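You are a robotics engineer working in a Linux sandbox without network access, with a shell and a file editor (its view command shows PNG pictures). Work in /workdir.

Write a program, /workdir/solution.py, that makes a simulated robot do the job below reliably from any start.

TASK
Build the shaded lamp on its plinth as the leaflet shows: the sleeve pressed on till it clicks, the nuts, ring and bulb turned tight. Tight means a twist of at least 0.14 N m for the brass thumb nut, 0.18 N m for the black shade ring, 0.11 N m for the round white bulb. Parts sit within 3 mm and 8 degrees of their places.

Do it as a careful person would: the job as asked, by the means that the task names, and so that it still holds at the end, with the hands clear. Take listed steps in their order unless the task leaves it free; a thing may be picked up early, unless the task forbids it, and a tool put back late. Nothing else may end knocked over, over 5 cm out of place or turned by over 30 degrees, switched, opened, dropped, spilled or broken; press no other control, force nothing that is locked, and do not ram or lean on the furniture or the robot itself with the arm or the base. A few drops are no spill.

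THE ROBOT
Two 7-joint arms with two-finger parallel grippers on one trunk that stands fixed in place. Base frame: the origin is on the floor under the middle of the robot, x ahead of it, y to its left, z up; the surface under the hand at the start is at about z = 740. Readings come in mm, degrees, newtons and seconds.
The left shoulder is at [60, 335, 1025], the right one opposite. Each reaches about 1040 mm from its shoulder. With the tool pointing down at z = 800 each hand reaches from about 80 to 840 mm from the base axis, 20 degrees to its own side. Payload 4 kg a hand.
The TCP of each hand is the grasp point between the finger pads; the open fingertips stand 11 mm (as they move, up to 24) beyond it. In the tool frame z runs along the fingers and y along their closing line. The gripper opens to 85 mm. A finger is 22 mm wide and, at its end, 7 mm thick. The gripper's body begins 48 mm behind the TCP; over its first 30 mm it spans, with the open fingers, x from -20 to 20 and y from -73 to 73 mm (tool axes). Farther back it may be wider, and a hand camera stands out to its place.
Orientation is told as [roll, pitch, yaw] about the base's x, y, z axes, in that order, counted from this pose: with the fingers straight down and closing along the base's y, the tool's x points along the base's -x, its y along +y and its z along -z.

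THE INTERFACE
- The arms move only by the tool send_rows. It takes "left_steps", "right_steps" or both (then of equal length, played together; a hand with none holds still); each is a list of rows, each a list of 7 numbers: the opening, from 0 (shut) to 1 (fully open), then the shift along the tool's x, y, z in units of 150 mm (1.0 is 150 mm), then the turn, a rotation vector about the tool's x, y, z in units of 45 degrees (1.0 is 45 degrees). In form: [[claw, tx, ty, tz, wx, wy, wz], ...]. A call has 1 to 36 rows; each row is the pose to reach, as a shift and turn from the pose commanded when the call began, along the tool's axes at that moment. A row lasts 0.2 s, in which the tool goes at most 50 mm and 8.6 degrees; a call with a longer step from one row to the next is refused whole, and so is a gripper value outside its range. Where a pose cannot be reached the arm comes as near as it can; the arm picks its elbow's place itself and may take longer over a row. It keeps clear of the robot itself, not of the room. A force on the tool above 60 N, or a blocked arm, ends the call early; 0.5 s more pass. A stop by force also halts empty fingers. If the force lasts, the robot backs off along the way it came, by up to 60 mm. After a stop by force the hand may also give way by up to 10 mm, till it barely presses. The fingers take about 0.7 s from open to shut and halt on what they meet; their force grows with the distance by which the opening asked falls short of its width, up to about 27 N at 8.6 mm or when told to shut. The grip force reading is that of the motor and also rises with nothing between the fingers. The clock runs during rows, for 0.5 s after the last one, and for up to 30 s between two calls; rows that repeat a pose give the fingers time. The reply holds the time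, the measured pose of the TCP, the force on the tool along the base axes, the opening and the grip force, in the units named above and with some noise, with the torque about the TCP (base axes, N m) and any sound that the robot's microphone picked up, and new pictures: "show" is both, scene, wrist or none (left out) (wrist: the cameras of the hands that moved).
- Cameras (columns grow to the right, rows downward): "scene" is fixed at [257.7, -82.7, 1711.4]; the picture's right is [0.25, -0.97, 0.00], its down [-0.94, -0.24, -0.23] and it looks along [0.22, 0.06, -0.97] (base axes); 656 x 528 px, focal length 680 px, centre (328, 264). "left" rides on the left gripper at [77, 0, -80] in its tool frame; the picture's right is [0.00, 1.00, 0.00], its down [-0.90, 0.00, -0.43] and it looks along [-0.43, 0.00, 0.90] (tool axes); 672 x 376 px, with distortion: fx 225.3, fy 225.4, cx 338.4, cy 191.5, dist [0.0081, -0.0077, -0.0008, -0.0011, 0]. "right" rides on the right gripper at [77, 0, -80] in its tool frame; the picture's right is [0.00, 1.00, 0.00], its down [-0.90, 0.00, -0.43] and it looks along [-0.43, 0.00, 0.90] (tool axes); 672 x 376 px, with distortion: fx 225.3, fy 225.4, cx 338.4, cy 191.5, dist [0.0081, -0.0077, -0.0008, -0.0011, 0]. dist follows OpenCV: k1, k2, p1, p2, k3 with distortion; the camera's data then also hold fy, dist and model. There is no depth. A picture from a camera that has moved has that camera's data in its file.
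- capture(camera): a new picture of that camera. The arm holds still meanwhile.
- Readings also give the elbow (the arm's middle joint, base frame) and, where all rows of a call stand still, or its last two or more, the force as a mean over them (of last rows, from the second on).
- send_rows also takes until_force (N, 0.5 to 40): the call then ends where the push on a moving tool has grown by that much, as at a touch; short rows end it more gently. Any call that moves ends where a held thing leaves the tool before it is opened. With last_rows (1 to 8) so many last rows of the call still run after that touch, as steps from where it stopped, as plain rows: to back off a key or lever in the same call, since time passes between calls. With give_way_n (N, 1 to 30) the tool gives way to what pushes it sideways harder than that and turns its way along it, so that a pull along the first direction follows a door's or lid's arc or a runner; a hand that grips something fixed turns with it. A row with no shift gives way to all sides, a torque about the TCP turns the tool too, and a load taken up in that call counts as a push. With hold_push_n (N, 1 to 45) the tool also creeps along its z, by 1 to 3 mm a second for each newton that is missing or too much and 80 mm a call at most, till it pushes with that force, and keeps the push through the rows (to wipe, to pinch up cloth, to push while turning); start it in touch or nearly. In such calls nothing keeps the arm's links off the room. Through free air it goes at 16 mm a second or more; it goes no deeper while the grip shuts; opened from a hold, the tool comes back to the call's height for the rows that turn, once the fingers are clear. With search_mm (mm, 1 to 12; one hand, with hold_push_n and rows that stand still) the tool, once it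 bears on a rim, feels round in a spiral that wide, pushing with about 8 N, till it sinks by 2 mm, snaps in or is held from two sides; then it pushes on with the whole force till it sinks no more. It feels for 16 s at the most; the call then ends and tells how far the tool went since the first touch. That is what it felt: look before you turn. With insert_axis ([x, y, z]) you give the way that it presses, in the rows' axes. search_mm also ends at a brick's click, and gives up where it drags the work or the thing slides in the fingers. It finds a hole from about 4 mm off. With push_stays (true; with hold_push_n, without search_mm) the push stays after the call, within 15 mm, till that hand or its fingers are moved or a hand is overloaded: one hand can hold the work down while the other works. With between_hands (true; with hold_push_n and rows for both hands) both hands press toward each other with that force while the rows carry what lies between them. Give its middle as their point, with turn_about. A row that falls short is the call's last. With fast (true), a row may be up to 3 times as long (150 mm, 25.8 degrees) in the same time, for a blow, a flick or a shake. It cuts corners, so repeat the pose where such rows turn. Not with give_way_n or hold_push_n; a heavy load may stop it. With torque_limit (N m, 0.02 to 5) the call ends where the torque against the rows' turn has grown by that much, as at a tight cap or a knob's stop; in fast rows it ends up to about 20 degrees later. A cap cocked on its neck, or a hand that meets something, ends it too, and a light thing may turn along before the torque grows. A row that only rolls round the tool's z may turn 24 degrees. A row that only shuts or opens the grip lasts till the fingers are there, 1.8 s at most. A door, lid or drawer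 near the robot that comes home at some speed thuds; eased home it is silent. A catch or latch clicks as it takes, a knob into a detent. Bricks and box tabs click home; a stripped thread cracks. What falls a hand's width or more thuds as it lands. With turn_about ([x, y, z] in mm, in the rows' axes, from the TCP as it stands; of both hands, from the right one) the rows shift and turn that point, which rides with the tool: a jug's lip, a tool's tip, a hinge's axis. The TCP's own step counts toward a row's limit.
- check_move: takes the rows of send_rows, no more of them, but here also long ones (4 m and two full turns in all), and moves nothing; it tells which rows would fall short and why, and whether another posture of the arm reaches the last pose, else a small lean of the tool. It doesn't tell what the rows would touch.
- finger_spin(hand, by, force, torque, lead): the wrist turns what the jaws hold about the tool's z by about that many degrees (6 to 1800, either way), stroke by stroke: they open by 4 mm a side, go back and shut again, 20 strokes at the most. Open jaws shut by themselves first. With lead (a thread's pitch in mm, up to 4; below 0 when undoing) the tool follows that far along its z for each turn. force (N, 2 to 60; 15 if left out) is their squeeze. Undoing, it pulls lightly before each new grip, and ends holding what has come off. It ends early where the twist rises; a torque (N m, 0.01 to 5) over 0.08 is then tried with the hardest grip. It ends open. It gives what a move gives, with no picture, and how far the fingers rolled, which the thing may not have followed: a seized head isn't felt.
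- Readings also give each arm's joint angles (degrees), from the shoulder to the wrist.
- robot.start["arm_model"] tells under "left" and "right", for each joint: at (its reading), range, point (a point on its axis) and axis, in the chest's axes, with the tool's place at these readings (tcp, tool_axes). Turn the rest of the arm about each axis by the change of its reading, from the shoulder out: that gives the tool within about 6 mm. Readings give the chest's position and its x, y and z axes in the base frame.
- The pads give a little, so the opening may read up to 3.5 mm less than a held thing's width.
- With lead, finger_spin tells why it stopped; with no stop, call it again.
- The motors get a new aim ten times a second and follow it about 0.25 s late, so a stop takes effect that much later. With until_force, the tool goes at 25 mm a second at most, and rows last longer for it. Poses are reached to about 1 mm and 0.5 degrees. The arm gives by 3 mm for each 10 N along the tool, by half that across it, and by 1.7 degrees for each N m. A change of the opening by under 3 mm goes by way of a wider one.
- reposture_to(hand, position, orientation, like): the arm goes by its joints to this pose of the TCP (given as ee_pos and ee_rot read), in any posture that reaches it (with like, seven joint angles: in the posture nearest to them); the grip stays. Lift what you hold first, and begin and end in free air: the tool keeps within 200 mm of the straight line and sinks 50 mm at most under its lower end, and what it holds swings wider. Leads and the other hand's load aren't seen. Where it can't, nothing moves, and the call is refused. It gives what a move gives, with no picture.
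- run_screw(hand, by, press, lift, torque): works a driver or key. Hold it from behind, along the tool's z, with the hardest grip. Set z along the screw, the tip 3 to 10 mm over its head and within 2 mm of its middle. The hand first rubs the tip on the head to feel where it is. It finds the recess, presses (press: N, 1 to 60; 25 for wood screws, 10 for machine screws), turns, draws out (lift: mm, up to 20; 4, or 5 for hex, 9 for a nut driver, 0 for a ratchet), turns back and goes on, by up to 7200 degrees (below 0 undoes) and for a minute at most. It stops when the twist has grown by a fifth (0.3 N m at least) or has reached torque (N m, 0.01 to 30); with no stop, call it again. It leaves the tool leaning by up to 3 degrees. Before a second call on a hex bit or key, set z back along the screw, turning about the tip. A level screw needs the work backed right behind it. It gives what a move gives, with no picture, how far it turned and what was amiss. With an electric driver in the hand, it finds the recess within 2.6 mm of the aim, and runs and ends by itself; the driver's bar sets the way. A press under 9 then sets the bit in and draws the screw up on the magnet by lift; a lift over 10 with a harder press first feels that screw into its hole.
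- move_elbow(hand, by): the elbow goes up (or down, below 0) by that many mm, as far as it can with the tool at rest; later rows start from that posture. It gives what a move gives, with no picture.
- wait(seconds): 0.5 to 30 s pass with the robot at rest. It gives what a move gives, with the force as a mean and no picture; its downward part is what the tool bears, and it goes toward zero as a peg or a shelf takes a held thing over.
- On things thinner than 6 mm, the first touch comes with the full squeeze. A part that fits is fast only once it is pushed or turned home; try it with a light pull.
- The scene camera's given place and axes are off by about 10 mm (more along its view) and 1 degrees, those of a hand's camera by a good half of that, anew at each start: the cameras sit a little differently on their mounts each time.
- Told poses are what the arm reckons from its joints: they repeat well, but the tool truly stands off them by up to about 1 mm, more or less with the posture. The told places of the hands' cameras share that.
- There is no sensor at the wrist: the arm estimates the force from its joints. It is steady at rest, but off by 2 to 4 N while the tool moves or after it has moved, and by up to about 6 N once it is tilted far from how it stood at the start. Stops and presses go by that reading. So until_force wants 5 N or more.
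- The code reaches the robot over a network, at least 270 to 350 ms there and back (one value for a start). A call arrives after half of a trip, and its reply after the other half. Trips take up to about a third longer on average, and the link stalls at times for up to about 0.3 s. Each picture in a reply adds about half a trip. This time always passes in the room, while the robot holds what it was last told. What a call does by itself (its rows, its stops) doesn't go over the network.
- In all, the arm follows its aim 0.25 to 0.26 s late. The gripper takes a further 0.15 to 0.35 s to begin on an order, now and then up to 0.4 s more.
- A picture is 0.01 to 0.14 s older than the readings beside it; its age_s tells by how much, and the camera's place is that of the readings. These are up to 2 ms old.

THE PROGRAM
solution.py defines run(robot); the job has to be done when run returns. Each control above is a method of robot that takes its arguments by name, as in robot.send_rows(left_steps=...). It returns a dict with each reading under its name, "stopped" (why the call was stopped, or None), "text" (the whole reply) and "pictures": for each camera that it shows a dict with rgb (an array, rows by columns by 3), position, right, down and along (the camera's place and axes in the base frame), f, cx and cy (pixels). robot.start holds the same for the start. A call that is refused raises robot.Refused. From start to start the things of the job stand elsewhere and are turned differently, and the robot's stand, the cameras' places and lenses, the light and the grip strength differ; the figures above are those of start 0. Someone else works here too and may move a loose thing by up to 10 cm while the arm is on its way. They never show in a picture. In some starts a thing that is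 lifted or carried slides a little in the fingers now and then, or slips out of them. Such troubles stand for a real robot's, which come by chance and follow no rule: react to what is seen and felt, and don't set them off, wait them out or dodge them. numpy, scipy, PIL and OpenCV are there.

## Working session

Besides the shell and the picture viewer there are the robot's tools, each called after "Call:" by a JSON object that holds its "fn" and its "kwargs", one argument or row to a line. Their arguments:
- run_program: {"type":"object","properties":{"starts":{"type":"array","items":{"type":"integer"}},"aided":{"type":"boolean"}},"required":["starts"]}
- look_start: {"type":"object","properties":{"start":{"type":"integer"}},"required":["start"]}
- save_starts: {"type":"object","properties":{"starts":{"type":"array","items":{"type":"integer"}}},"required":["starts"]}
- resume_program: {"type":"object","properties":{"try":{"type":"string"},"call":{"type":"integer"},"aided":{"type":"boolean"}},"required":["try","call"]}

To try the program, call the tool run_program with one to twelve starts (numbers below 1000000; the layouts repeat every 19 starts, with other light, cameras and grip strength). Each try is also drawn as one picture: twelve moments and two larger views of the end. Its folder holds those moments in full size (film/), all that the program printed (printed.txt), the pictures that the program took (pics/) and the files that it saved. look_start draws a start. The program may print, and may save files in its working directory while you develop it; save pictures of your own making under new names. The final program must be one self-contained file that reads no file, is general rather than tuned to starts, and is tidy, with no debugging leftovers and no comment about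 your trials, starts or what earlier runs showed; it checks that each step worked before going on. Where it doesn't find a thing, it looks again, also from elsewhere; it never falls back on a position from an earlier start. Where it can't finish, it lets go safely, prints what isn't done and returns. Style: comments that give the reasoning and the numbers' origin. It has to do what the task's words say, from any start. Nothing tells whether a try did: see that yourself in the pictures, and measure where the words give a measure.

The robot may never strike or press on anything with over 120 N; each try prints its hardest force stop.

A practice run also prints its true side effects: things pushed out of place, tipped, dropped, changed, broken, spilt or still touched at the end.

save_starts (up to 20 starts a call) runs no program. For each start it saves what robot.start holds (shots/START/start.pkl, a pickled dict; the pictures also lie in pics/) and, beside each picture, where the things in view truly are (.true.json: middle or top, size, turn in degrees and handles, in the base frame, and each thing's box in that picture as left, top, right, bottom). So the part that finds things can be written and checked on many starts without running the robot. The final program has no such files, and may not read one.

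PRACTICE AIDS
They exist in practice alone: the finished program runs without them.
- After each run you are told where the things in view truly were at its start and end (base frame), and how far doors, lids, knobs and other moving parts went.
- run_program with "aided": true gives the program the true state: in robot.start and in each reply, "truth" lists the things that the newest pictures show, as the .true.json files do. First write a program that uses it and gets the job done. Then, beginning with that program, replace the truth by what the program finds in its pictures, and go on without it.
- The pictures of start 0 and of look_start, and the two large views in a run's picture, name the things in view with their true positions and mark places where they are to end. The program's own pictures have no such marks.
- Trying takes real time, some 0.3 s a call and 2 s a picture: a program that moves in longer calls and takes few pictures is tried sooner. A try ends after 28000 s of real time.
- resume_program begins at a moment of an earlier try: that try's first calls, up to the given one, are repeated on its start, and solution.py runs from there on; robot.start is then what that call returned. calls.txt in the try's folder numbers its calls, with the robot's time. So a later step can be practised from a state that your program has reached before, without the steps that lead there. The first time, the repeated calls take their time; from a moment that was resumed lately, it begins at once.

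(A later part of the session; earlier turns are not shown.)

```bash
cd /workdir && cat dev/src/e_arm.py dev/hooks.py dev/x_first.py dev/mk.sh dev/lib.py
```

```text
# ---------------------------------------------------------------- the arms

class Trouble(Exception):
    """A step went amiss; another try may mend it."""


class Link:
    """The robot's controls, with its latest readings."""

    def __init__(self, robot):
        self.robot, self.reading = robot, dict(robot.start)
        self.clicked = False    # the sleeve's catch was heard to take, and not to let go since

    def __call__(self, control, **arguments):
        try:
            reply = getattr(self.robot, control)(**arguments)
        except self.robot.Refused as refusal:
            raise Trouble(f'{control} was refused: {refusal}')
        self.reading.update(reply)
        for line in reply['text'].splitlines():
            if line.startswith('heard'):
                for sound in re.findall('snap|pop', line):
                    self.clicked = sound == 'snap'
        return reply


class Arm:
    UPPER, FORE, HAND = 421, 314, 310   # shoulder to elbow to wrist to TCP, from the arm's model

    def __init__(self, link, side):
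        self.link, self.side, self.out = link, side, 1 if side == 'left' else -1
        self.shoulder = np.array([60, 335 * self.out, 1025])
        self.rest = Pose([380, 440 * self.out, 1060], tool_axes(yaw=70 * self.out))    # above the leaflets
        self.opening = 85
        self.mount, self.mat = np.zeros(6), None    # of its camera
        self.held, self.in_hand = None, None        # a part, and its pose in the tool frame

    @property
    def pose(self):
        return Pose(self.link.reading[self.side + '_ee_pos'], tool_axes(*self.link.reading[self.side + '_ee_rot']))

    @property
    def width(self):
        return self.link.reading[self.side + '_grip_width']

    def posture(self, pose=None):
        """The last joint's angle (+-175 at most; it falls as the tool rolls forward), the wrist's
        bend (117 at most) and the wrist's distance from the shoulder (245 to 735 mm). For a pose
        yet to be reached, the elbow is reckoned up and 25 degrees outward, as the arm carries it."""
        elbow = self.link.reading[self.side + '_elbow'] - self.shoulder if pose is None else None
        pose = pose or self.pose
        wrist = pose(-self.HAND * UP) - self.shoulder
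        reach = np.linalg.norm(wrist)
        if elbow is None:
            line = wrist / reach
            up = unit(UP - line * line[2])
            along = (self.UPPER ** 2 - self.FORE ** 2 + reach ** 2) / (2 * reach)
            across = math.sqrt(max(self.UPPER ** 2 - along ** 2, 0))
            elbow = along * line + across * (0.91 * up + 0.42 * self.out * np.cross(up, line))
        forearm = (wrist - elbow) @ pose.R
        return math.degrees(math.atan2(forearm[1], forearm[0])), angle(forearm, UP), reach

    def strain(self, pose):
        """0 for a pose that is easy to take, more near the joints' ends, infinite beyond them."""
        roll, bend, reach = self.posture(pose)
        over = np.array([abs(roll) - 115, bend - 97, 40 - bend, (reach - 680) / 1.5, (305 - reach) / 1.5])
        return np.maximum(over, 0).sum() if over.max() < 33 else math.inf

    def route(self, start, end, step=40):
        """Poses along the straight line, a row apart. The tool rolls the way round that keeps
        its last joint off the stops."""
        lean = Rotation.from_matrix(swing(start.axis, end.axis)).as_rotvec(degrees=True)
        rest = (turn(lean, 1) @ start.R).T @ end.R
        roll = math.degrees(math.atan2(rest[1, 0], rest[0, 0]))
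        here = start.gap(self.pose)
        by_joint = self.posture(None if here[1] < 3 and here[0] < 150 else start)[0] - self.posture(end)[0]
        if abs(by_joint - roll) > 200 and abs(roll) > 20:
            roll = by_joint + wrap(roll - by_joint)
        count = math.ceil(max(np.linalg.norm(end.p - start.p) / step, math.hypot(roll, *lean) / 8, 1))
        return [Pose(start.p + (end.p - start.p) * k, turn(lean, k) @ start.R).spun(roll * k)
                for k in np.arange(1, count + 1) / count]

    def row(self, step):
        return [self.opening / 85, *map(float, step.p / 150),
                *map(float, Rotation.from_matrix(step.R).as_rotvec(degrees=True) / 45)]

    def reaches(self, poses):
        into = self.pose.inverse()
        rows = [self.row(into @ pose) for pose in poses[::-1][::math.ceil(len(poses) / 36)][::-1]]
        try:
            return 'fall short' not in self.link('check_move', **{self.side + '_steps': rows})['text']
        except Trouble:
            return False

    def send(self, rows, **options):
        """Returns whether the call ended at a touch that was asked for."""
        stopped = self.link('send_rows', **{self.side + '_steps': rows}, **options)['stopped'] or ''
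        if stopped and 'as was asked' not in stopped:
            raise Trouble(stopped)
        return bool(stopped)

    def follow(self, poses, **options):
        """Goes through the poses, in calls of at most 36 rows and under half a turn."""
        while poses:
            here = self.pose
            count = next((k for k, pose in enumerate(poses[:36]) if here.gap(pose)[1] > 165), min(len(poses), 36))
            if self.send([self.row(here.inverse() @ pose) for pose in poses[:count]], **options):
                return True
            far, turned = self.pose.gap(poses[count - 1])
            if far > 7 or turned > 4:
                raise Trouble(f'the {self.side} arm fell short')
            poses = poses[count:]
        return False

    def move(self, goal, step=25):
        self.follow(self.route(self.pose, goal, step))

    def settle(self, goal):
        """The joints stick and slip, so the last half mm takes a few corrections."""
        for _ in range(4):
            far, turned = self.pose.gap(goal)
            if far < 0.45 and turned < 0.35:
                break
            self.move(goal)

    def feel(self, goal, force=7, step=2):
        """Goes slowly towards the goal and returns whether it met something. A stop acts 0.25 s
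        late, which at 2 mm a row adds about 8 N."""
        return self.follow(self.route(self.pose, goal, step), until_force=force)

    def grip(self, opening):
        opening = float(min(opening, 85))
        if opening != self.opening:
            self.opening = opening
            self.send([self.row(Pose())])

    def roll(self, degrees, feed=0.0):
        count = math.ceil(abs(degrees) / 23.5 + 1e-6)
        self.send([[self.opening / 85, 0, 0, float(feed * k / 150), 0, 0, float(degrees * k / 45)]
                   for k in np.arange(1, count + 1) / count])

    def unwind(self, x=400):
        """Takes a plain posture high over the bench, whatever way the joints were wound."""
        self.link('reposture_to', hand=self.side, position=[x, 260 * self.out, 1060],
                  orientation=[0, 8, 25 * self.out], like=[-10, 25, -30, 85, 10, 75, 125])

    def view(self, picture=None):
        """A new picture, or a given one, with what the hand and its load hide marked."""
        view = View(picture or self.link('capture', camera=self.side)['pictures'][self.side], self.mount)
        view.mat = self.mat
        for slab in hand_slabs(self.width)[:5]:
            view.block(self.pose(slab.reshape(-1, 3)))
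        return view


# ======== development hooks
import builtins, time, os, traceback, pickle, resource
_log = open('log.txt', 'w'); _T0 = time.time(); _J = [None]
def L(*a): builtins.print('%4.0f/%4.0f' % (_J[0].link.reading['time'] if _J[0] else 0, time.time() - _T0), *a, file=_log, flush=True)
def print(*a): L('##', *a); builtins.print(*[str(x)[:110] for x in a])
def r1(x): return np.round(x, 1).tolist()
_KEY = {'plinth': 'lamp plinth', 'holder': 'porcelain', 'thumb nut': 'thumb nut', 'insert': 'contact insert', 'sleeve': 'sleeve', 'shade': 'enamel', 'shade ring': 'shade ring', 'bulb': 'white bulb'}
_TR = {}
def vs(part, pose):
    if pose is None: return 'NONE'
    c = pose(part.shape.height / 2 * UP); s = f'{r1(c)} tilt {pose.tilt:.0f}'
    T = [t for t in _TR.get('now', []) if _KEY[part.name] in t['name']]
    if T:
        t = min(T, key=lambda t: np.linalg.norm(c - t['centre'])); s += f" | err {r1(c - t['centre'])} true tilt {t['tilt']}"
    return s
_call = Link.__call__; _N = [0]
def call(self, control, **kw):
    try: r = _call(self, control, **kw)
    except Trouble as t: L('  REFUSED', t); raise
    _N[0] += 1
    if r.get('truth'): _TR['now'] = r['truth']
    side = kw.get('hand') or kw.get('camera') or ('left' if 'left_steps' in kw else 'right')
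    ex = [x[:170] for x in r['text'].split('\n') if not x.startswith(('left_', 'right_', 'time', 'chest', 'left joints', 'right joints', 'every row', 'stopped'))]
    if control == 'check_move':
        if ex: L('   check', ex)
    elif control == 'capture': L('   pic', side)
    else:
        g = self.reading; rows = kw.get(side + '_steps', [])
        L(f'   {_N[0]} {side[0].upper()} {control if control != "send_rows" else len(rows)}', 'f%d' % kw['until_force'] if 'until_force' in kw else '', g[side + '_ee_pos'], g[side + '_ee_rot'], 'F', g[side + '_ft_force'], 'Tz', g[side + '_torque'][2], 'w', g[side + '_grip_width'], g[side + '_finger_force'], 'j7', g[side + '_joint angles'][-1], (r['stopped'] or '').split(';')[0][-60:], ex or '')
    return r
Link.__call__ = call
_fit = fit; _F = [None]
def fit(shape, pose, views, *a, **k):
    r = _fit(shape, pose, views, *a, **k); _F[0] = r; _F.append(r); del _F[1:-6]; return r
_locate = locate
def locate(part, views, bench, others, places):
    t = time.time(); p = _locate(part, views, bench, others, places)
    L('  locate', part.name, places.shape[:2], vs(part, p), 'share %.2f' % (_F[0][1] if p else 0), '%.1fs' % (time.time() - t)); return p
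def hook(name, before=None, after=None):
    f = getattr(Job, name)
    def g(self, *a, **k):
        L(' >', name, *[x.name for x in a if isinstance(x, Part)])
        s = before(self, *a) if before else None
        try: r = f(self, *a, **k)
        except Trouble as t: L(' !', name, t); raise
        if after: L(' <', name, after(self, r, s, *a))
        return r
    setattr(Job, name, g)
hook('survey', after=lambda j, r, s: f'board {r1(j.bench.board.p)} foot {j.bench.foot.round(2)} mounts {[r1(a.mount) for a in j.arms]} plinth {r1(j.plinth.pose.p)} rss {resource.getrusage(0).ru_maxrss // 1024}MB cpus {os.cpu_count()} host {os.uname()[1]}')
hook('plan', after=lambda j, p, s, part: f'{p.arm.side} final {p.final} lean {angle(p.grasp.axis, -UP):.0f} grasp {r1(p.grasp.p)} open {p.opening:.0f} picktilt {angle((p.start @ p.grasp).axis, -UP):.0f} posture {r1(p.arm.posture(p.start @ p.grasp))} -> {r1(p.goal.p)} tilt {p.goal.tilt:.0f} posture {r1(p.arm.posture(p.goal @ p.grasp))}')
hook('find_lamp', before=lambda j, part, *a: j.base_of(part).pose, after=lambda j, r, s, part, *a: f'{j.base_of(part).name} moved {r1(j.base_of(part).pose.p - s.p)} {s.gap(j.base_of(part).pose)[1]:.2f}deg share {_F[0][1]:.2f} n {_F[0][2]:.0f} ' + vs(j.base_of(part), j.base_of(part).pose))
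hook('see_held', before=lambda j, v: j.arm.in_hand, after=lambda j, r, s, v: f'moved {r1(j.arm.in_hand(j.arm.held.shape.middle) - s(j.arm.held.shape.middle))} {angle(s.axis, j.arm.in_hand.axis):.1f}deg shares {[round(f[1], 2) for f in _F[-4:]]} ' + vs(j.arm.held, j.arm.pose @ j.arm.in_hand))
hook('inspect', after=lambda j, r, s, part: f'left {r} shares {[round(f[1], 2) for f in _F[-3:]]} ' + vs(part, part.pose))
hook('screw', after=lambda j, r, s, *a: r)
for _n in ('pick_up', 'put_on', 'set_down', 'recover', 'look_round'): hook(_n)
_init = Job.__init__
def init(self, robot): _init(self, robot); _J[0] = self
Job.__init__ = init
_run = run
def run(robot):
    try: _run(robot)
    except Exception: L(traceback.format_exc()); builtins.print(traceback.format_exc()[-600:])

def build(self):
    self.survey()
    pickle.dump(dict(board=(self.bench.board.p,self.bench.board.R),foot=self.bench.foot,things=[(t.name,None if t.pose is None else (t.pose.p,t.pose.R)) for t in [self.plinth]+self.parts],mounts=[a.mount for a in self.arms],mats=[a.mat for a in self.arms],reading={k:v for k,v in self.link.reading.items() if k!='pictures'}),open('survey.pkl','wb'))
    self.mount(self.parts[0])
Job.build=build
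#!/bin/bash
# mk.sh [extra files]: solution.py = sources + extras
cd /workdir; cat dev/src/*.py "$@" > solution.py; python -c "import ast;ast.parse(open('solution.py').read())" && wc -l solution.py
import sys,json,glob,os,pickle,time
exec(''.join(open(f).read() for f in sorted(glob.glob('/workdir/dev/src/*.py'))))
def loadpic(f):
    d=json.load(open(f.replace('.png','.json'))); d['rgb']=cv2.imread(f)[:,:,::-1].copy(); return d
CAM=Pose([77,0,-80],np.array([[0,1,0],[-0.9024,0,-0.4309],[-0.4309,0,0.9024]]).T)
def mkview(f,mount=np.zeros(6),w=85):
    v=View(loadpic(f),mount); v.file=f; v.tool=v.told@CAM.inverse(); v.w=w
    return v
def getviews(run,side,cal=slice(1,8)):
    V=[mkview(f) for f in sorted(glob.glob(f'/workdir/runs/{run}/pics/*_{side}.png'))]
    cf=f'/workdir/w/cal_{run}_{side}.npy'
    if os.path.exists(cf): m=np.load(cf)
    else:
        m=calibrate(V[cal])[0]; np.save(cf,m)
    for v in V: v.remount(m); blockhand(v)
    return V,m
def draw(v,items,c,half,out=300,gamma=0.8):
    uv,d=v.project(np.array(c,float)); s=out/(2*half*225/d)
    M=np.array([[-s,0,out/2+s*uv[0]],[0,-s,out/2+s*uv[1]]])
    im=cv2.warpAffine(np.ascontiguousarray((255*(v.rgb/255.)**gamma).astype(np.uint8)[:,:,::-1]),M,(out,out),flags=cv2.INTER_CUBIC)
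    for shape,pose in items:
        rows=shape.outline(pose.inverse()(v.pose.p)); p,d=v.project(pose(rows[:,:3])); ok=v.sees(p,d)
        for q,o in zip(p@M[:,:2].T+M[:,2],ok): cv2.circle(im,(int(q[0]*16),int(q[1]*16)),14,(255,0,255) if o else (255,128,0),-1,cv2.LINE_AA,4)
    return im
def sheet(ims,n,f='/workdir/w/a.png'):
    ims=list(ims)+[np.zeros_like(ims[0])]*(-len(ims)%n)
    cv2.imwrite(f,np.vstack([np.hstack(ims[i:i+n]) for i in range(0,len(ims),n)]))
SH={'thumb nut':NUT,'contact insert':INSERT,'sleeve':SLEEVE,'shade ring':RING,'white bulb':BULB,'porcelain':HOLDER,'enamel':SHADE}
def truth(st):
    T={}
    for f in glob.glob(f'/workdir/shots/{st%19}/pics/*.true.json'):
        j=json.load(open(f))
        for x in j if isinstance(j,list) else j['things']: T[(x['name'],tuple(x['centre']))]=x
    T=list(T.values())
    b=[t for t in T if t['name']=='shaded lamp work board'][0]
    B=Pose([*b['centre'][:2],752],turn(UP,b['yaw']+90))
    return T,B

def blockhand(v,w=85):
    for slab in hand_slabs(w)[:5]: v.block(v.tool(slab.reshape(-1,3)))
```

```bash
cd /workdir && cat dev/src/f_job.py
```

```text
# ---------------------------------------------------------------- choosing a grasp

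def grasps(part, leaning):
    """Ways to hold a part, as (cost, the tool's pose in the part's frame). The fingers close along
    the part's y. Leaning about that line, or holding it nearer a pad's edge, makes room."""
    height, width, beyond = part.grip
    if part.shape is SHADE:
        # Too wide for the jaws, it is pinched by its wall, which rises at 41 degrees.
        axes = tool_axes(49, 0, 90)
        return [(0, Pose([49, 0, height] - fingertip(width) * axes[:, 2], axes).spun(flip)) for flip in (0, 180)]
    ways = []
    for lean in range(-150, 151, 10) if leaning else [0]:
        axes = tool_axes(pitch=lean)
        ways += [(0.3 * abs(lean) + 2 * abs(aside) + 5 * short,
                  Pose(height * UP + axes @ [aside, 0, beyond - short - fingertip(width)], axes))
                 for aside in (0, 4, -4, 8, -8) for short in (0, 2)]
    return sorted(ways, key=lambda way: way[0])


@dataclass
class Plan:
    arm: Arm
    grasp: Pose     # the tool in the part's frame
    opening: float
    start: Pose     # the part as it lies, and where it goes, each spun to suit the arm
    goal: Pose
    final: bool     # it goes onto the lamp, rather than onto the mat for a better hold


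class Job:
    def __init__(self, robot):
        self.link = Link(robot)
        self.arms = [Arm(self.link, side) for side in ('left', 'right')]
        self.arm = self.arms[0]     # the one at work; the other keeps out of the way
        self.parts = kit()
        self.plinth = Part('plinth', PLINTH, 'wood', (0, 0, 0), 0, None, home=True)
        self.bench = None

    def things(self, but=None):
        """All that is known to lie on the bench."""
        return [t for t in [self.plinth] + self.parts if t.pose is not None and t not in (but, self.arm.held)]

    def lamp(self):
        return [t for t in self.things() if t.home]

    def base_of(self, part):
        """The part that this one is centred by."""
        shape = PLINTH if part.shape in (HOLDER, NUT) else HOLDER if part.shape in (INSERT, SLEEVE) else SLEEVE
        return next(t for t in self.lamp() if t.shape is shape)

    def seat(self, part):
        base = self.base_of(part)
        return base.pose @ Pose(np.subtract(part.seat, base.seat))

    # ------------------------------------------------------------ getting about

    def use(self, arm):
        for other in self.arms:
            if other is not arm and other.pose.gap(other.rest)[0] > 30:
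                self.arm = other
                self.travel(other.rest)
        self.arm = arm

    def headroom(self):
        """A function that tells how far the hand and its load would be above everything."""
        arm, above = self.arm, self.bench.relief(self.things(), 8)
        points = np.vstack([*hand_points(round(arm.width)), *([arm.in_hand(arm.held.shape.rims)] if arm.held else [])])
        return lambda pose: above(pose(points)).min()

    def travel(self, goal):
        """Up, across and down. A load is carried as low as is clear, so that it can't fall far."""
        arm, room = self.arm, self.headroom()
        start, step, clear = arm.pose, *((22, 10) if arm.held else (40, 15))
        for level in np.arange(min(start.p[2], goal.p[2]), 1150, 8):
            a, b = (pose.shifted(max(level - pose.p[2], 0) * UP) for pose in (start, goal))
            if all(room(pose) > clear for pose in [a] + arm.route(a, b, 10)):
                break
        up, down = a.p[2] > start.p[2], b.p[2] > goal.p[2]
        # A corner's pose is given twice, or the arm, which lags, would cut it.
        arm.follow((arm.route(start, a, step) + [a]) * up + arm.route(a, b, step) + ([b] + arm.route(b, goal, step)) * down)

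    # ------------------------------------------------------------ looking

    def look(self, pose, aim):
        """Three pictures of the aim: from 65 mm to either side of the tool's pose, and from there."""
        arm, room, views = self.arm, self.headroom(), []
        side = 65 * unit(np.cross(UP, aim - pose([77, 0, -80])))
        side *= 1 if side @ (arm.pose.p - pose.p) > 0 else -1
        for shift in (side, -side, 0):
            place = pose.shifted(shift)
            if arm.strain(place) == math.inf:
                place = pose.shifted(0.4 * shift + 25 * UP)
            try:
                self.travel(place.shifted(max(16 - room(place), 0) * UP))
            except Trouble as trouble:
                if 'fell short' not in str(trouble) or not np.any(shift):
                    raise
            views.append(arm.view())
            if arm.held and np.any(shift):
                views[-1].block((arm.pose @ arm.in_hand)(arm.held.shape.rims))
        return views

    def look_round(self, arm, askew=0):
        """Pictures of the arm's half of the bench from all sides. The fingers pass over the
        tallest part, the standing bulb."""
        self.use(arm)
        arm.grip(85)
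        board, views = self.bench.board, []
        for u, v, yaw, pitch, roll, distance in ((0, 60, 20, 5, 0, 330), (50, 0, 20, 0, 18, 240), (70, 180, 20, -8, 0, 250),
                                                 (-90, 190, 40, 8, 0, 230), (0, 220, 95, 0, 0, 250),
                                                 (-90, 170, 160, -5, 0, 260), (-80, 20, 190, -5, 10, 260)):
            aim, places = board([u, v * arm.out, BOARD.height]), []
            for more_yaw, more_pitch, farther in itertools.product((0, 25, -25, 50), (0, 12, -12), (0, 50, 100)):
                R = board.R @ tool_axes(roll * arm.out, pitch + more_pitch, (yaw + askew + more_yaw) * arm.out)
                place = Pose(aim - R @ ([77, 0, -80] + (distance + farther) * np.array([-0.27, 0, 0.96])), R)
                cost = arm.strain(place) + 0.4 * abs(more_yaw) + abs(more_pitch) + 0.3 * farther
                if cost < math.inf and place.p[2] > board.p[2] + 130:
                    places.append((cost, place))
            if places:
                try:
                    self.travel(min(places, key=lambda p: p[0])[1])
                except Trouble as trouble:
                    if 'fell short' not in str(trouble):
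                        raise
                views.append(arm.view())
        return views

    def survey(self):
        """Finds the board, calibrates both hand cameras on it, and finds the plinth and the parts."""
        views = {arm: [arm.view(self.link.reading['pictures'][arm.side])] for arm in self.arms}
        for x in (400, 520, 300):
            for arm in self.arms:
                arm.unwind(x)
                views[arm].append(arm.view())
                arm.mat = mat_colour(views[arm])
                for view in views[arm]:
                    view.mat, view.maps = arm.mat, {}
            board = find_board(sum(views.values(), []), TABLE)
            if board:
                break
        else:
            raise Trouble('the work board is not to be seen')
        self.bench, spots = Bench(board, np.zeros((0, 3))), []
        for arm in self.arms:
            views[arm] = views[arm][-1:]
            for askew in (0, 30):
                views[arm] += self.look_round(arm, askew)
                calibration = calibrate(views[arm])
                if calibration:
                    arm.mount = calibration[0]
                    spots.append(calibration[1])
                    break
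            else:
                raise Trouble(f'the {arm.side} camera shows too little to calibrate it')
        every = sum(views.values(), [])
        board = fit(BOARD, find_board(every, TABLE) or board, every, (5, 5, 3), (0.01, 0.01, 2))[0]

        # Calibration leaves a camera's place along the tool unsure by 2 mm, so both cameras are
        # made to agree on the board's height: the table's stated one, if they bear that out.
        heights = [fit(BOARD, board, views[arm], (2, 2, 3), (0.01, 0.01, 0.3), 2.5)[0].p[2] for arm in self.arms]
        board.p[2] = TABLE if abs(np.mean(heights) - TABLE) < 3.5 else np.mean(heights)
        mat = board(sheet_of_points(np.arange(-110, 110, 6), np.arange(-255, 255, 6), BOARD.height))
        for arm, height in zip(self.arms, heights):
            arm.mount[:3] += (height - board.p[2]) * np.array([0, -0.43, 0.9])
            shown = [(view, *view.project(mat)) for view in views[arm]]
            arm.mat = np.median(np.vstack([lookup(v.rgb, uv)[v.sees(uv, d) & (d < 380)] for v, uv, d in shown]), 0)
            for view in views[arm]:
                view.remount(arm.mount)
                view.mat, view.maps = arm.mat, {}
        board = fit(BOARD, board, every, (2, 2, 0.01), (0.01, 0.01, 0.5), 2)[0]
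        self.bench = Bench(board, np.vstack(spots))
        self.plinth.pose, share, _ = fit(PLINTH, board @ Pose([PLINTH_BACK, 0, BOARD.height], turn(UP, 90)),
                                         every, (1.5, 1.5, 0.3), (0.01, 0.01, 1), 2)
        if share < 0.25:
            raise Trouble('the plinth is not in its blocks')
        self.find_missing(every)
        if any(part.pose is None for part in self.parts):
            self.find_missing(every + sum((self.look_round(arm, 45) for arm in self.arms[::-1]), []))

    def places(self, round_about=None, radius=0):
        """Points over the whole bench, or within some radius."""
        board = self.bench.board
        u, v, _ = (0, 0, 0) if round_about is None else board.inverse()(round_about)
        far_u, far_v = (190, 320) if round_about is None else (radius, radius)
        return board(sheet_of_points(np.arange(u - far_u, u + far_u, 3), np.arange(v - far_v, v + far_v, 3), 0))

    def find_missing(self, views):
        """The big parts go first, so that a small one is not taken for a feature of theirs."""
        for part in sorted(self.parts, key=lambda p: -p.shape.size):
            if part.pose is None:
                part.pose = locate(part, views, self.bench, self.things(), self.places())

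    def find(self, part, views):
        """Looks for a loose part where it was, then round there, then all over the bench."""
        was, part.pose = part.pose, None
        for radius in (15, 130) if was else ():
            part.pose = locate(part, views, self.bench, self.things(), self.places(was(part.shape.middle), radius))
            if part.pose:
                return
        views = list(views)
        for askew, arm in itertools.product((0, 45), sorted(self.arms, key=lambda a: a is not self.arm)):
            views += self.look_round(arm, askew)
            self.find_missing(views)
            if part.pose:
                return
        raise Trouble(f'the {part.name} is not to be seen')

    def keep_track(self, views, but):
        """Follows any other loose part that should show in these pictures and has been moved."""
        for part in self.things(but):
            middle = part.pose(part.shape.middle)
            shown = [v for v in views if v.sees(*v.project(middle)) and np.linalg.norm(v.pose.p - middle) < 300]
            if not part.home and len(shown) > 1 and likeness(part, middle[None], part.pose.R[None], shown)[0][0] < 0.3:
                part.pose = locate(part, views, self.bench, self.things(part), self.places(middle, 130)) or part.pose

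    def find_lamp(self, part, views, covers=()):
        """Measures anew, with the hand as it is now held, the part that this one is centred by."""
        base, lamp = self.base_of(part), self.lamp()
        covers = [t for t in lamp if t not in (base, part)] + list(covers)
        pose, share, amount = fit(base.shape, base.pose, views, (1.5, 1.5, 1), (0.01, 0.01, 0.01 if base.shape.round else 0.7), 3, covers)
        if share > 0.2:
            moved = pose @ base.pose.inverse()
            for thing in lamp:
                thing.pose = moved @ thing.pose

    def see_held(self, view):
        """Measures how the part sits in the fingers. One picture can't tell near from far, but the
        pads fix it sideways and it can only have slid downward."""
        arm, part = self.arm, self.arm.held
        expected, tries = arm.pose @ arm.in_hand, []
        shift, twist = ((3, 3, 3), (6, 6, 6)) if part.shape is SHADE else ((0.15, 0.7, 4), (0.5, 4, 0.3))
        for slid in (0, 4, 8):
            pose, share, _ = fit(part.shape, expected.shifted(-slid * UP), [view], shift, twist, 4, axes=arm.pose.R)
            tries.append((share - 0.01 * slid, pose))
        share, pose = max(tries, key=lambda t: t[0])
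        if share > 0.25:
            if part.shape is not SHADE and angle(pose.axis, expected.axis) < 4:
                pose = fit(part.shape, Pose(pose(part.shape.middle) - expected.R @ part.shape.middle, expected.R),
                           [view], shift, (0.01,) * 3, 2, axes=arm.pose.R)[0]
            arm.in_hand = arm.pose.inverse() @ pose

    # ------------------------------------------------------------ planning

    def free_spots(self, part):
        """A few places on the mat with room round them, near the plinth, which both arms reach."""
        points = self.bench.board(sheet_of_points(np.arange(-135, 136, 5), np.arange(-280, 281, 5), BOARD.height))
        flat = abs(self.bench.relief(self.things(part), 0)(points)) < 0.5
        room = 5 * cv2.distanceTransform(np.uint8(flat), cv2.DIST_L2, 5) - part.shape.radius * (1 if part.shape.round else 0.6)
        merit = np.minimum(room, 35) - 0.08 * np.linalg.norm(points - self.plinth.pose.p, axis=2)
        spots = []
        for _ in range(3):
            spots.append(points[np.unravel_index(merit.argmax(), merit.shape)])
            merit[np.linalg.norm(points - spots[-1], axis=2) < 50] = -1e3
        return spots

    def goals(self, part, final):
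        """Where a part may be put next, as (cost, pose)."""
        spins = range(0, 360, 15 if final else 30) if part.shape.round else (0, 180)
        if final:
            return [(0, self.seat(part).spun(spin)) for spin in spins]
        # Let go within 15 degrees of upright, it settles so. One that is upside down can't be
        # turned over in one go; it is laid on its side first.
        tilts = [(0, 0), (15, 15)] + [(60, 90), (70, 100)] * (part.pose.tilt > 115) if part.shape.round else [(0, 0)]
        goals = []
        for (rank, spot), (cost, tilt), spin in itertools.product(enumerate(self.free_spots(part)), tilts, spins):
            for sign in (1, -1) if tilt else (1,):
                R = self.plinth.pose.spun(spin).R @ turn([0, 1, 0], sign * tilt)
                middle = spot - ((part.shape.rims - part.shape.middle) @ R[2]).min() * UP
                goals.append((cost + 4 * rank, Pose(middle - R @ part.shape.middle, R)))
        return goals

    def options(self, part, final):
        """Plans to take the part to a goal, cheapest first."""
        tight, wide = (self.bench.relief(self.things(part), margin) for margin in (1.5, 7))
        width = part.grip[1]

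        def weigh(arm, tool, opening):
            """The cost of having the open hand there, and how much higher it would have to be."""
            lean = angle(tool.axis, -UP)
            cost = arm.strain(tool) + 0.3 * lean if lean < 62 else math.inf
            if cost == math.inf:
                return cost, 0
            pads, body = hand_points(round(opening))
            pads = tool(np.vstack([pads, hand_points(round(width))[0], pads - 30 * UP]))
            body = tool(np.vstack([body, body - 30 * UP]) if lean > 10 else body)
            gap = min(tight(pads).min() - 1, wide(body).min() - 3)
            return cost + 15 * (wide(pads).min() < min(gap, 0)), max(-gap, 0)

        goals, options = self.goals(part, final), []
        starts = [part.pose.spun(spin) for spin in (range(0, 360, 15) if part.shape.round else (0, 180))]
        openings = [(0, 10)] if part.shape is SHADE else [(0, width + 18), (12, width + 8)]
        for (own, grasp), arm in itertools.product(grasps(part, not final or part.shape is BULB), self.arms):
            if len(options) > 12 and own > options[12][0] - 10:
                break
            picks = []
            for start, (extra, opening) in itertools.product(starts, openings):
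                cost, low = weigh(arm, start @ grasp, opening)
                if cost < math.inf and low < 2.5:
                    picks.append((cost + extra + 25 * low + 0.06 * arm.pose.gap(start @ grasp)[1], start, opening))
            picks = sorted(picks, key=lambda p: p[0])[:3]
            puts = []
            for extra, goal in goals if picks else ():
                cost, low = weigh(arm, goal @ grasp, width + 8)
                if cost < math.inf and low < (2.5 if final else 7) + (part.thread[1] if final and part.thread else 0):
                    turned = abs(arm.posture(goal @ grasp)[0] - arm.posture(picks[0][1] @ grasp)[0])
                    puts.append((cost + extra + 8 * low + 0.03 * turned, goal if final else goal.shifted(low * UP)))
            for (a, start, opening), (b, goal) in itertools.product(picks, sorted(puts, key=lambda p: p[0])[:2]):
                options.append((own + a + b + 10 * (arm is not self.arm), Plan(arm, grasp, opening, start, goal, final)))
            options.sort(key=lambda o: o[0])
        return [plan for _, plan in options]

    def plan(self, part):
        """Straight onto the lamp if it can be; else onto the mat first. A tilted nut always goes
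        by the mat, as it must sit true in the fingers."""
        for final in (False,) if part.shape is NUT and part.pose.tilt > 12 else (True, False):
            for plan in self.options(part, final)[:12]:
                arm, there = plan.arm, plan.start @ plan.grasp
                self.use(arm)
                stops = [arm.pose, there @ Pose(-55 * UP), there, there.shifted(40 * UP),
                         (plan.goal @ plan.grasp).shifted((part.entry + 20) * UP), plan.goal @ plan.grasp]
                if arm.reaches(sum((arm.route(a, b) for a, b in zip(stops, stops[1:])), [])):
                    return plan
        raise Trouble(f'neither hand can get at the {part.name}')

    # ------------------------------------------------------------ handling

    def pick_up(self, part):
        """Looks at the part from where the hand starts its approach, as it may have been moved."""
        if part.pose is None:
            self.find(part, [])
        for looks in range(5):
            plan = self.plan(part)
            arm, there = plan.arm, plan.start @ plan.grasp
            ready = there @ Pose(-55 * UP)
            arm.grip(plan.opening)
            far, turned = arm.pose.gap(ready)
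            if looks == 4 or (looks and far < 35 and turned < 25):
                break
            views = self.look(ready, part.pose(part.shape.middle))
            self.find(part, views)
            self.keep_track(views, part)
        if far > 35:
            self.travel(ready)
        arm.move(ready)
        near = there @ Pose(-(part.shape.height - part.grip[0] + part.grip[2] + 4) * UP)
        met = arm.feel(near, 9, 4)
        if not met:
            arm.settle(near)
            met = arm.feel(there, 9, 3)
        if met and arm.pose.gap(there)[0] > 3.5:
            arm.move(ready)
            raise Trouble(f'the fingers met something on the way to the {part.name}')
        if met:
            arm.move(arm.pose.shifted(UP))
        else:
            arm.settle(there)
        off = (arm.pose.inverse() @ there).p * [1, 0, 1]   # closing centres it along y
        arm.grip(0)
        if not max(part.grip[1] - 3.5, 1.2) < arm.width < part.grip[1] + 3:
            arm.grip(plan.opening)
            arm.move(ready)
            raise Trouble(f'the fingers closed to {arm.width} mm on the {part.name}')
        arm.held, arm.in_hand = part, Pose(off) @ plan.grasp.inverse()
        return plan

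    def let_go(self):
        """Opens a little and draws back along the fingers, which clears the shade's rim too."""
        arm, part = self.arm, self.arm.held
        part.pose, arm.held = arm.pose @ arm.in_hand, None
        arm.grip(part.grip[1] + 8)
        arm.move(arm.pose @ Pose(-35 * UP), 12)

    def set_down(self, goal):
        arm = self.arm
        self.travel((goal @ arm.in_hand.inverse()).shifted(20 * UP))
        before = arm.in_hand
        self.see_held(arm.view())
        slid = (arm.pose @ before).p[2] - (arm.pose @ arm.in_hand).p[2]
        arm.feel((goal @ before.inverse()).shifted((max(slid, 0) - 1) * UP))
        self.let_go()

    def put_on(self, part, spun):
        """Lowers the held part onto the lamp. If it stops on a rim, it is lifted, and tried again
        after a new look, a little to one side."""
        arm = self.arm
        # A nut is set on its stud. The ring and the bulb are let go 3 mm short of their thread:
        # as that takes hold it jerks them, which in a hard grip can pop the sleeve's catch.
        short = 3 if part.shape in (RING, BULB) else 0
        level = (part.thread[1] if part.thread else 0) + short
        aside = [(0, 0)] + [(r * math.cos(a), r * math.sin(a)) for r, first in ((1.0, 0), (1.9, 0.8))
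                            for a in first + np.arange(4) * math.pi / 2]

        def tool(height, x=0, y=0):
            return Pose(self.seat(part).p + [x, y, height], spun.R) @ arm.in_hand.inverse()

        for x, y in aside:
            views = self.look(tool(part.entry + 18), self.seat(part).p)
            self.see_held(views[-1])
            views[-1].block((arm.pose @ arm.in_hand)(part.shape.rims))
            self.find_lamp(part, views)
            if not part.shape.round:
                spun = min((self.seat(part).spun(s) for s in (0, 180)), key=lambda seat: seat.gap(spun)[1])
            arm.move(tool(part.entry + 5, x, y))
            arm.settle(tool(part.entry + 4, x, y))
            arm.feel(tool(level - (0 if short else 2.5), x, y), 6)
            left = (arm.pose @ arm.in_hand).p[2] - self.seat(part).p[2] - level
            if part.shape is SLEEVE and left < 5 and not self.link.clicked:
                arm.feel(tool(-7, x, y), 18, 1)
            if self.link.clicked if part.shape is SLEEVE else left < 3.5:
                return self.let_go()
            arm.move(arm.pose.shifted((part.entry + 6 - level - left) * UP), 8)
        raise Trouble(f'the {part.name} does not go on')

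    def over(self, part, height):
        """Chooses the arm and the upright pose of its tool over the part's seat."""
        poses = [(arm.strain(pose) + 0.05 * arm.pose.gap(pose)[1] + 15 * (arm is not self.arm), arm, pose)
                 for arm in self.arms for yaw in range(0, 360, 15)
                 for pose in [Pose(self.seat(part).p + height * UP, tool_axes(yaw=yaw))]]
        _, arm, pose = min(poses, key=lambda p: p[0])
        self.use(arm)
        return pose

    def inspect(self, part):
        """How far above its seat the part stands on the lamp; None if it is not there."""
        pose = self.over(part, part.shape.height + 55)
        self.arm.grip(max(self.arm.opening, 60))
        views = self.look(pose, self.seat(part).p)
        part.home = False
        self.find_lamp(part, views, [part])
        seat, lamp = self.seat(part), self.lamp()
        travel = part.thread[1] if part.thread else 3
        pose, share, _ = max((fit(part.shape, seat.shifted(height * UP), views, (1.5, 1.5, 3), (3, 3, 0.5), 3, lamp)
                              for height in (0, travel / 2, travel)), key=lambda f: f[1])
        off = seat.inverse() @ pose
        if share < 0.25 or math.hypot(*off.p[:2]) > 3.5 or off.tilt > 10:
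            self.find(part, views)
            return None
        part.pose = pose
        return off.p[2]

    def screw(self, part, left):
        """Runs the part down the thread that is left, and tightens it. The strokes use a light grip,
        which slips when the part bottoms, before any harm is done."""
        (pitch, _, torque), (height, width, beyond) = part.thread, part.grip
        hold = height - beyond + fingertip(width)
        pose = self.over(part, hold + left)
        arm = self.arm
        arm.grip(width + 8)
        self.travel(pose.shifted((part.shape.height - height + beyond + 16) * UP))
        if arm.feel(pose, 9, 3):
            arm.move(arm.pose.shifted(30 * UP))
            raise Trouble(f'the fingers met something on the way to the {part.name}')
        light = width - (3.2 if part.shape is NUT else 2.4)     # 3 N for each mm
        for _ in range(math.ceil(left / pitch * 360 / STROKE + 0.6)):
            arm.grip(width + 7)
            arm.roll(arm.posture()[0] - STROKE / 2)
            arm.settle(Pose(pose.p, swing(arm.pose.axis, -UP) @ arm.pose.R))
            arm.grip(light)
            if arm.width < light + 0.5:
                raise Trouble(f'the {part.name} is not between the fingers')
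            feed = min(pitch * STROKE / 360, max(left, 0))
            arm.roll(STROKE, feed + 0.5)
            left, pose = left - feed, pose.shifted(-feed * UP)
        arm.grip(width + 7)
        arm.roll(arm.posture()[0] - 60)
        arm.settle(Pose(pose.p, swing(arm.pose.axis, -UP) @ arm.pose.R))
        stopped = self.link('finger_spin', hand=arm.side, by=360, force=12, torque=torque, lead=pitch)['stopped'] or ''
        arm.opening = min(arm.width, 85)
        arm.grip(width + 8)
        arm.move(arm.pose.shifted(35 * UP))
        return 'rose to the torque' in stopped

    def mount(self, part):
        """One of the leaflet's steps, taken on from wherever the part has got to."""
        left = self.inspect(part) if part.placed else None
        if left is None:
            part.placed = False
            for _ in range(4):
                plan = self.pick_up(part)
                if plan.final:
                    break
                self.set_down(plan.goal)
            else:
                raise Trouble(f'the {part.name} will not stand upright')
            self.put_on(part, plan.goal)
            part.placed = True
            left = self.inspect(part)
        if left is not None and part.thread:
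            tight = self.screw(part, left)
            left = self.inspect(part)
            if not tight:
                raise Trouble(f'the {part.name} is not yet tight')
        if left is None or left > 2:
            part.placed = left is not None and part.thread is not None
            raise Trouble(f'the {part.name} is not on its seat')
        part.home = True

    def recover(self):
        """Leaves the hand empty and clear, with what it held standing on the mat."""
        arm, part = self.arm, self.arm.held
        if part and arm.width < max(part.grip[1] - 6, 1):
            part.pose, arm.held = arm.pose @ arm.in_hand, None      # it slipped out near here
        if arm.held:
            spot = self.free_spots(part)[0]
            now = arm.pose @ arm.in_hand
            self.set_down(Pose(spot - (part.shape.rims @ now.R[2]).min() * UP, now.R))
        arm.move(arm.pose.shifted(max(10, 25 - self.headroom()(arm.pose)) * UP))

    def build(self):
        self.survey()
        for part in self.parts:
            for tries_left in range(7, -1, -1):
                try:
                    self.mount(part)
                    break
                except Trouble as trouble:
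                    if not tries_left:
                        raise
                    print(f'Trying the {part.name} again: {trouble}')
                    self.recover()
            print(f'The {part.name} is on.')
        self.use(None)


def run(robot):
    job = Job(robot)
    try:
        job.build()
        print('The lamp is built.')
    except Trouble as trouble:
        print(f'Stopped: {trouble}. Not done:', ', '.join(part.name for part in job.parts if not part.home))
```

```bash
cd /workdir && sed -i 's/up, down = a.p\[2\] > start.p\[2\], b.p\[2\] > goal.p\[2\]/up, down = bool(a.p[2] > start.p[2]), bool(b.p[2] > goal.p[2])/' dev/src/f_job.py && dev/mk.sh dev/hooks.py dev/x_first.py && for s in 114 116 125; do echo == $s; head -12 runs/014_start$s/log.txt | cut -c1-260; done
```

```text
1464 solution.py
== 114
   0/   0  > survey
   2/   2    1 L reposture_to  [399.9, 260.3, 1060.4] [-0.1, 8.0, 25.1] F [1.5, 0.7, -0.7] Tz 0.01 w 85.3 0.0 j7 139.6  
   2/   3    pic left
   5/   6    3 R reposture_to  [399.9, -259.6, 1060.1] [-0.1, 7.9, -25.2] F [2.0, 0.6, 0.2] Tz -0.27 w 85.3 0.1 j7 139.2  
   5/   8    pic right
   5/   9  > look_round
   5/   9 Traceback (most recent call last):
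  File "solution.py", line 1457, in run
    try: _run(robot)
         ~~~~^^^^^^^
  File "solution.py", line 1391, in run
    job.build()
== 116
   0/   0  > survey
   3/   3    1 L reposture_to  [400.0, 260.2, 1060.0] [0.0, 8.1, 24.7] F [-0.2, -1.5, 0.9] Tz -0.13 w 85.0 0.0 j7 140.1  
   3/   4    pic left
  18/  15    3 R reposture_to  [400.3, -260.1, 1060.0] [-0.3, 8.1, -25.3] F [1.7, -0.2, -0.6] Tz -0.06 w 85.0 0.1 j7 139.4  
  18/  17    pic right
  18/  18  > look_round
  18/  18 Traceback (most recent call last):
  File "solution.py", line 1457, in run
    try: _run(robot)
         ~~~~^^^^^^^
  File "solution.py", line 1391, in run
    job.build()
== 125
   0/   0  > survey
  15/  11    1 L reposture_to  [400.5, 260.2, 1060.4] [-0.1, 8.0, 25.0] F [-0.3, 0.6, 0.5] Tz 0.14 w 85.2 0.1 j7 140.1  
  15/  13    pic left
  19/  16    3 R reposture_to  [399.9, -260.5, 1060.0] [0.1, 7.7, -24.8] F [0.1, -0.7, -1.9] Tz 0.08 w 85.2 0.1 j7 140.1  
  19/  17    pic right
  19/  19  > look_round
  19/  19 Traceback (most recent call last):
  File "solution.py", line 1457, in run
    try: _run(robot)
         ~~~~^^^^^^^
  File "solution.py", line 1391, in run
    job.build()
```

Call:
{"fn": "run_program", "kwargs": {
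  "starts": [114,116,125],
  "aided": true
}}

```text
start 114: the program ran to its end; ended at 236 s after 172 calls; force stops 0; side effects: lamp holder is still touched; picture: runs/015_start114/film.png
truly, at the start (base frame, mm): porcelain lamp holder middle [600.0, 183.0, 759.0], turned -74.0 degrees; contact insert middle [500.0, 200.0, 761.0], turned -132.0 degrees; enamel lamp shade middle [581.0, -222.0, 763.0], turned -104.0 degrees; brass thumb nut middle [374.0, 177.0, 746.0], turned 19.0 degrees; brass thumb nut middle [477.0, -153.0, 758.0], turned -45.0 degrees; black holder sleeve middle [431.0, 95.0, 772.0], turned -157.0 degrees; black shade ring middle [440.0, -29.0, 758.0], turned 110.0 degrees; round white bulb middle [462.0, -290.0, 791.0], turned -141.0 degrees; orange pin keeper middle [535.0, -363.0, 758.0], turned -90.0 degrees; flat mains blade middle [545.0, -421.0, 766.0], turned -90.0 degrees; green circuit board middle [465.0, -425.0, 766.0], turned -90.0 degrees; lamp plinth middle [575.0, -40.0, 769.0], turned -90.0 degrees; shaded lamp work board middle [525.0, -40.0, 757.0], turned -90.0 degrees; flat mains blade middle [545.0, -459.0, 766.0], turned -90.0 degrees; shaded lamp leaflet middle [781.0, -57.0, 873.0], turned -87.0 degrees; night light back shell middle [541.0, -555.0, 783.0], turned -90.0 degrees
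truly, at the end (base frame, mm): porcelain lamp holder middle [582.0, -40.0, 801.0], turned -90.0 degrees; contact insert middle [500.0, 200.0, 761.0], turned -132.0 degrees; enamel lamp shade middle [581.0, -222.0, 763.0], turned -104.0 degrees; brass thumb nut middle [374.0, 177.0, 746.0], turned 19.0 degrees; brass thumb nut middle [477.0, -153.0, 758.0], turned -45.0 degrees; black holder sleeve middle [431.0, 95.0, 772.0], turned -157.0 degrees; black shade ring middle [440.0, -29.0, 758.0], turned 110.0 degrees; round white bulb middle [462.0, -290.0, 791.0], turned -141.0 degrees; lamp plinth middle [575.0, -40.0, 769.0], turned -90.0 degrees; shaded lamp work board middle [525.0, -40.0, 757.0], turned -90.0 degrees; shaded lamp leaflet middle [781.0, -57.0, 873.0], turned -87.0 degrees; green circuit board middle [465.0, -425.0, 766.0], turned -90.0 degrees; flat mains blade middle [545.0, -421.0, 766.0], turned -90.0 degrees; flat mains blade middle [545.0, -459.0, 766.0], turned -90.0 degrees; orange pin keeper middle [535.0, -363.0, 758.0], turned -90.0 degrees; black panda ear middle [424.0, -605.0, 763.0], turned -90.0 degrees
Stopped: the holder does not go on. Not done: holder, thumb nut, thumb nut, insert, sleeve, shade, shade ring, bulb

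start 116: the program ran to its end; ended at 151 s after 83 calls; force stops 0; side effects: none; picture: runs/015_start116/film.png
truly, at the start (base frame, mm): porcelain lamp holder middle [250.0, -93.0, 758.0], turned -111.0 degrees; contact insert middle [334.0, 138.0, 761.0], turned -99.0 degrees; enamel lamp shade middle [425.0, -285.0, 763.0], turned -90.0 degrees; brass thumb nut middle [332.0, -43.0, 758.0], turned 118.0 degrees; brass thumb nut middle [439.0, 87.0, 758.0], turned -35.0 degrees; black holder sleeve middle [300.0, 55.0, 772.0], turned -100.0 degrees; black shade ring middle [285.0, -208.0, 758.0], turned 57.0 degrees; round white bulb middle [307.0, -305.0, 791.0], turned -90.0 degrees; night light leaflet middle [604.0, -605.0, 873.0], turned -90.0 degrees; flat mains blade middle [395.0, -509.0, 766.0], turned -90.0 degrees; night light back shell middle [391.0, -605.0, 783.0], turned -90.0 degrees; flat mains blade middle [395.0, -471.0, 766.0], turned -90.0 degrees; orange pin keeper middle [385.0, -413.0, 758.0], turned -90.0 degrees; night light work board middle [350.0, -605.0, 759.0], turned -90.0 degrees; shaded lamp leaflet middle [658.0, -61.0, 873.0], turned -90.0 degrees; panda eye middle [328.0, -685.0, 761.0], turned -90.0 degrees
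truly, at the end (base frame, mm): porcelain lamp holder middle [425.0, -89.0, 781.0], turned -90.0 degrees; contact insert middle [334.0, 138.0, 761.0], turned -99.0 degrees; enamel lamp shade middle [425.0, -285.0, 763.0], turned -90.0 degrees; brass thumb nut middle [332.0, -43.0, 758.0], turned 118.0 degrees; brass thumb nut middle [439.0, 87.0, 758.0], turned -35.0 degrees; black holder sleeve middle [300.0, 55.0, 772.0], turned -100.0 degrees; black shade ring middle [285.0, -208.0, 758.0], turned 57.0 degrees; round white bulb middle [307.0, -305.0, 791.0], turned -90.0 degrees; lamp plinth middle [425.0, -90.0, 769.0], turned -90.0 degrees; shaded lamp work board middle [375.0, -90.0, 757.0], turned -90.0 degrees; shaded lamp leaflet middle [658.0, -61.0, 873.0], turned -90.0 degrees; flat mains blade middle [395.0, -471.0, 766.0], turned -90.0 degrees; flat mains blade middle [395.0, -509.0, 766.0], turned -90.0 degrees; orange pin keeper middle [385.0, -413.0, 758.0], turned -90.0 degrees; green circuit board middle [315.0, -475.0, 766.0], turned -90.0 degrees; night light back shell middle [391.0, -605.0, 783.0], turned -90.0 degrees
The lamp is built.

start 125: the program ran to its end; ended at 134 s after 69 calls; force stops 0; side effects: none; picture: runs/015_start125/film.png
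truly, at the start (base frame, mm): porcelain lamp holder middle [459.0, 360.0, 759.0], turned -173.0 degrees; contact insert middle [482.0, 284.0, 761.0], turned -123.0 degrees; enamel lamp shade middle [425.0, -85.0, 763.0], turned -90.0 degrees; brass thumb nut middle [369.0, 387.0, 750.0], turned 67.0 degrees; brass thumb nut middle [299.0, 255.0, 758.0], turned -122.0 degrees; black holder sleeve middle [296.0, 168.0, 772.0], turned 96.0 degrees; black shade ring middle [249.0, 46.0, 758.0], turned 113.0 degrees; round white bulb middle [294.0, -63.0, 791.0], turned 6.0 degrees; lamp plinth middle [425.0, 110.0, 769.0], turned -90.0 degrees; shaded lamp work board middle [375.0, 110.0, 757.0], turned -90.0 degrees; shaded lamp leaflet middle [625.0, 77.0, 873.0], turned -92.0 degrees; orange pin keeper middle [385.0, -213.0, 758.0], turned -90.0 degrees; flat mains blade middle [395.0, -271.0, 766.0], turned -90.0 degrees; green circuit board middle [315.0, -275.0, 766.0], turned -90.0 degrees; flat mains blade middle [395.0, -309.0, 766.0], turned -90.0 degrees; door middle [822.0, 850.0, 999.0], turned to 0.0 degrees (shut 0.0, open 100.0)
truly, at the end (base frame, mm): porcelain lamp holder middle [425.0, 110.0, 781.0], turned 90.0 degrees; contact insert middle [482.0, 284.0, 761.0], turned -123.0 degrees; enamel lamp shade middle [425.0, -85.0, 763.0], turned -90.0 degrees; brass thumb nut middle [299.0, 255.0, 758.0], turned -122.0 degrees; black holder sleeve middle [296.0, 168.0, 772.0], turned 96.0 degrees; black shade ring middle [249.0, 46.0, 758.0], turned 113.0 degrees; round white bulb middle [294.0, -63.0, 791.0], turned 6.0 degrees; lamp plinth middle [425.0, 110.0, 769.0], turned -90.0 degrees; shaded lamp work board middle [375.0, 110.0, 757.0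], turned -90.0 degrees; shaded lamp leaflet middle [625.0, 77.0, 873.0], turned -92.0 degrees; night light back shell middle [391.0, -405.0, 783.0], turned -90.0 degrees; panda eye middle [328.0, -485.0, 761.0], turned -90.0 degrees; night light work board middle [350.0, -405.0, 759.0], turned -90.0 degrees; black panda ear middle [274.0, -455.0, 763.0], turned -90.0 degrees; flat mains blade middle [395.0, -309.0, 766.0], turned -90.0 degrees; night light leaflet middle [604.0, -405.0, 873.0], turned -90.0 degrees
truly, parts that move: door turns from 0 (shut) to 100 (open) degrees: 0 at the start, 0 to 0 on the way, 0 at the end
The lamp is built.
```

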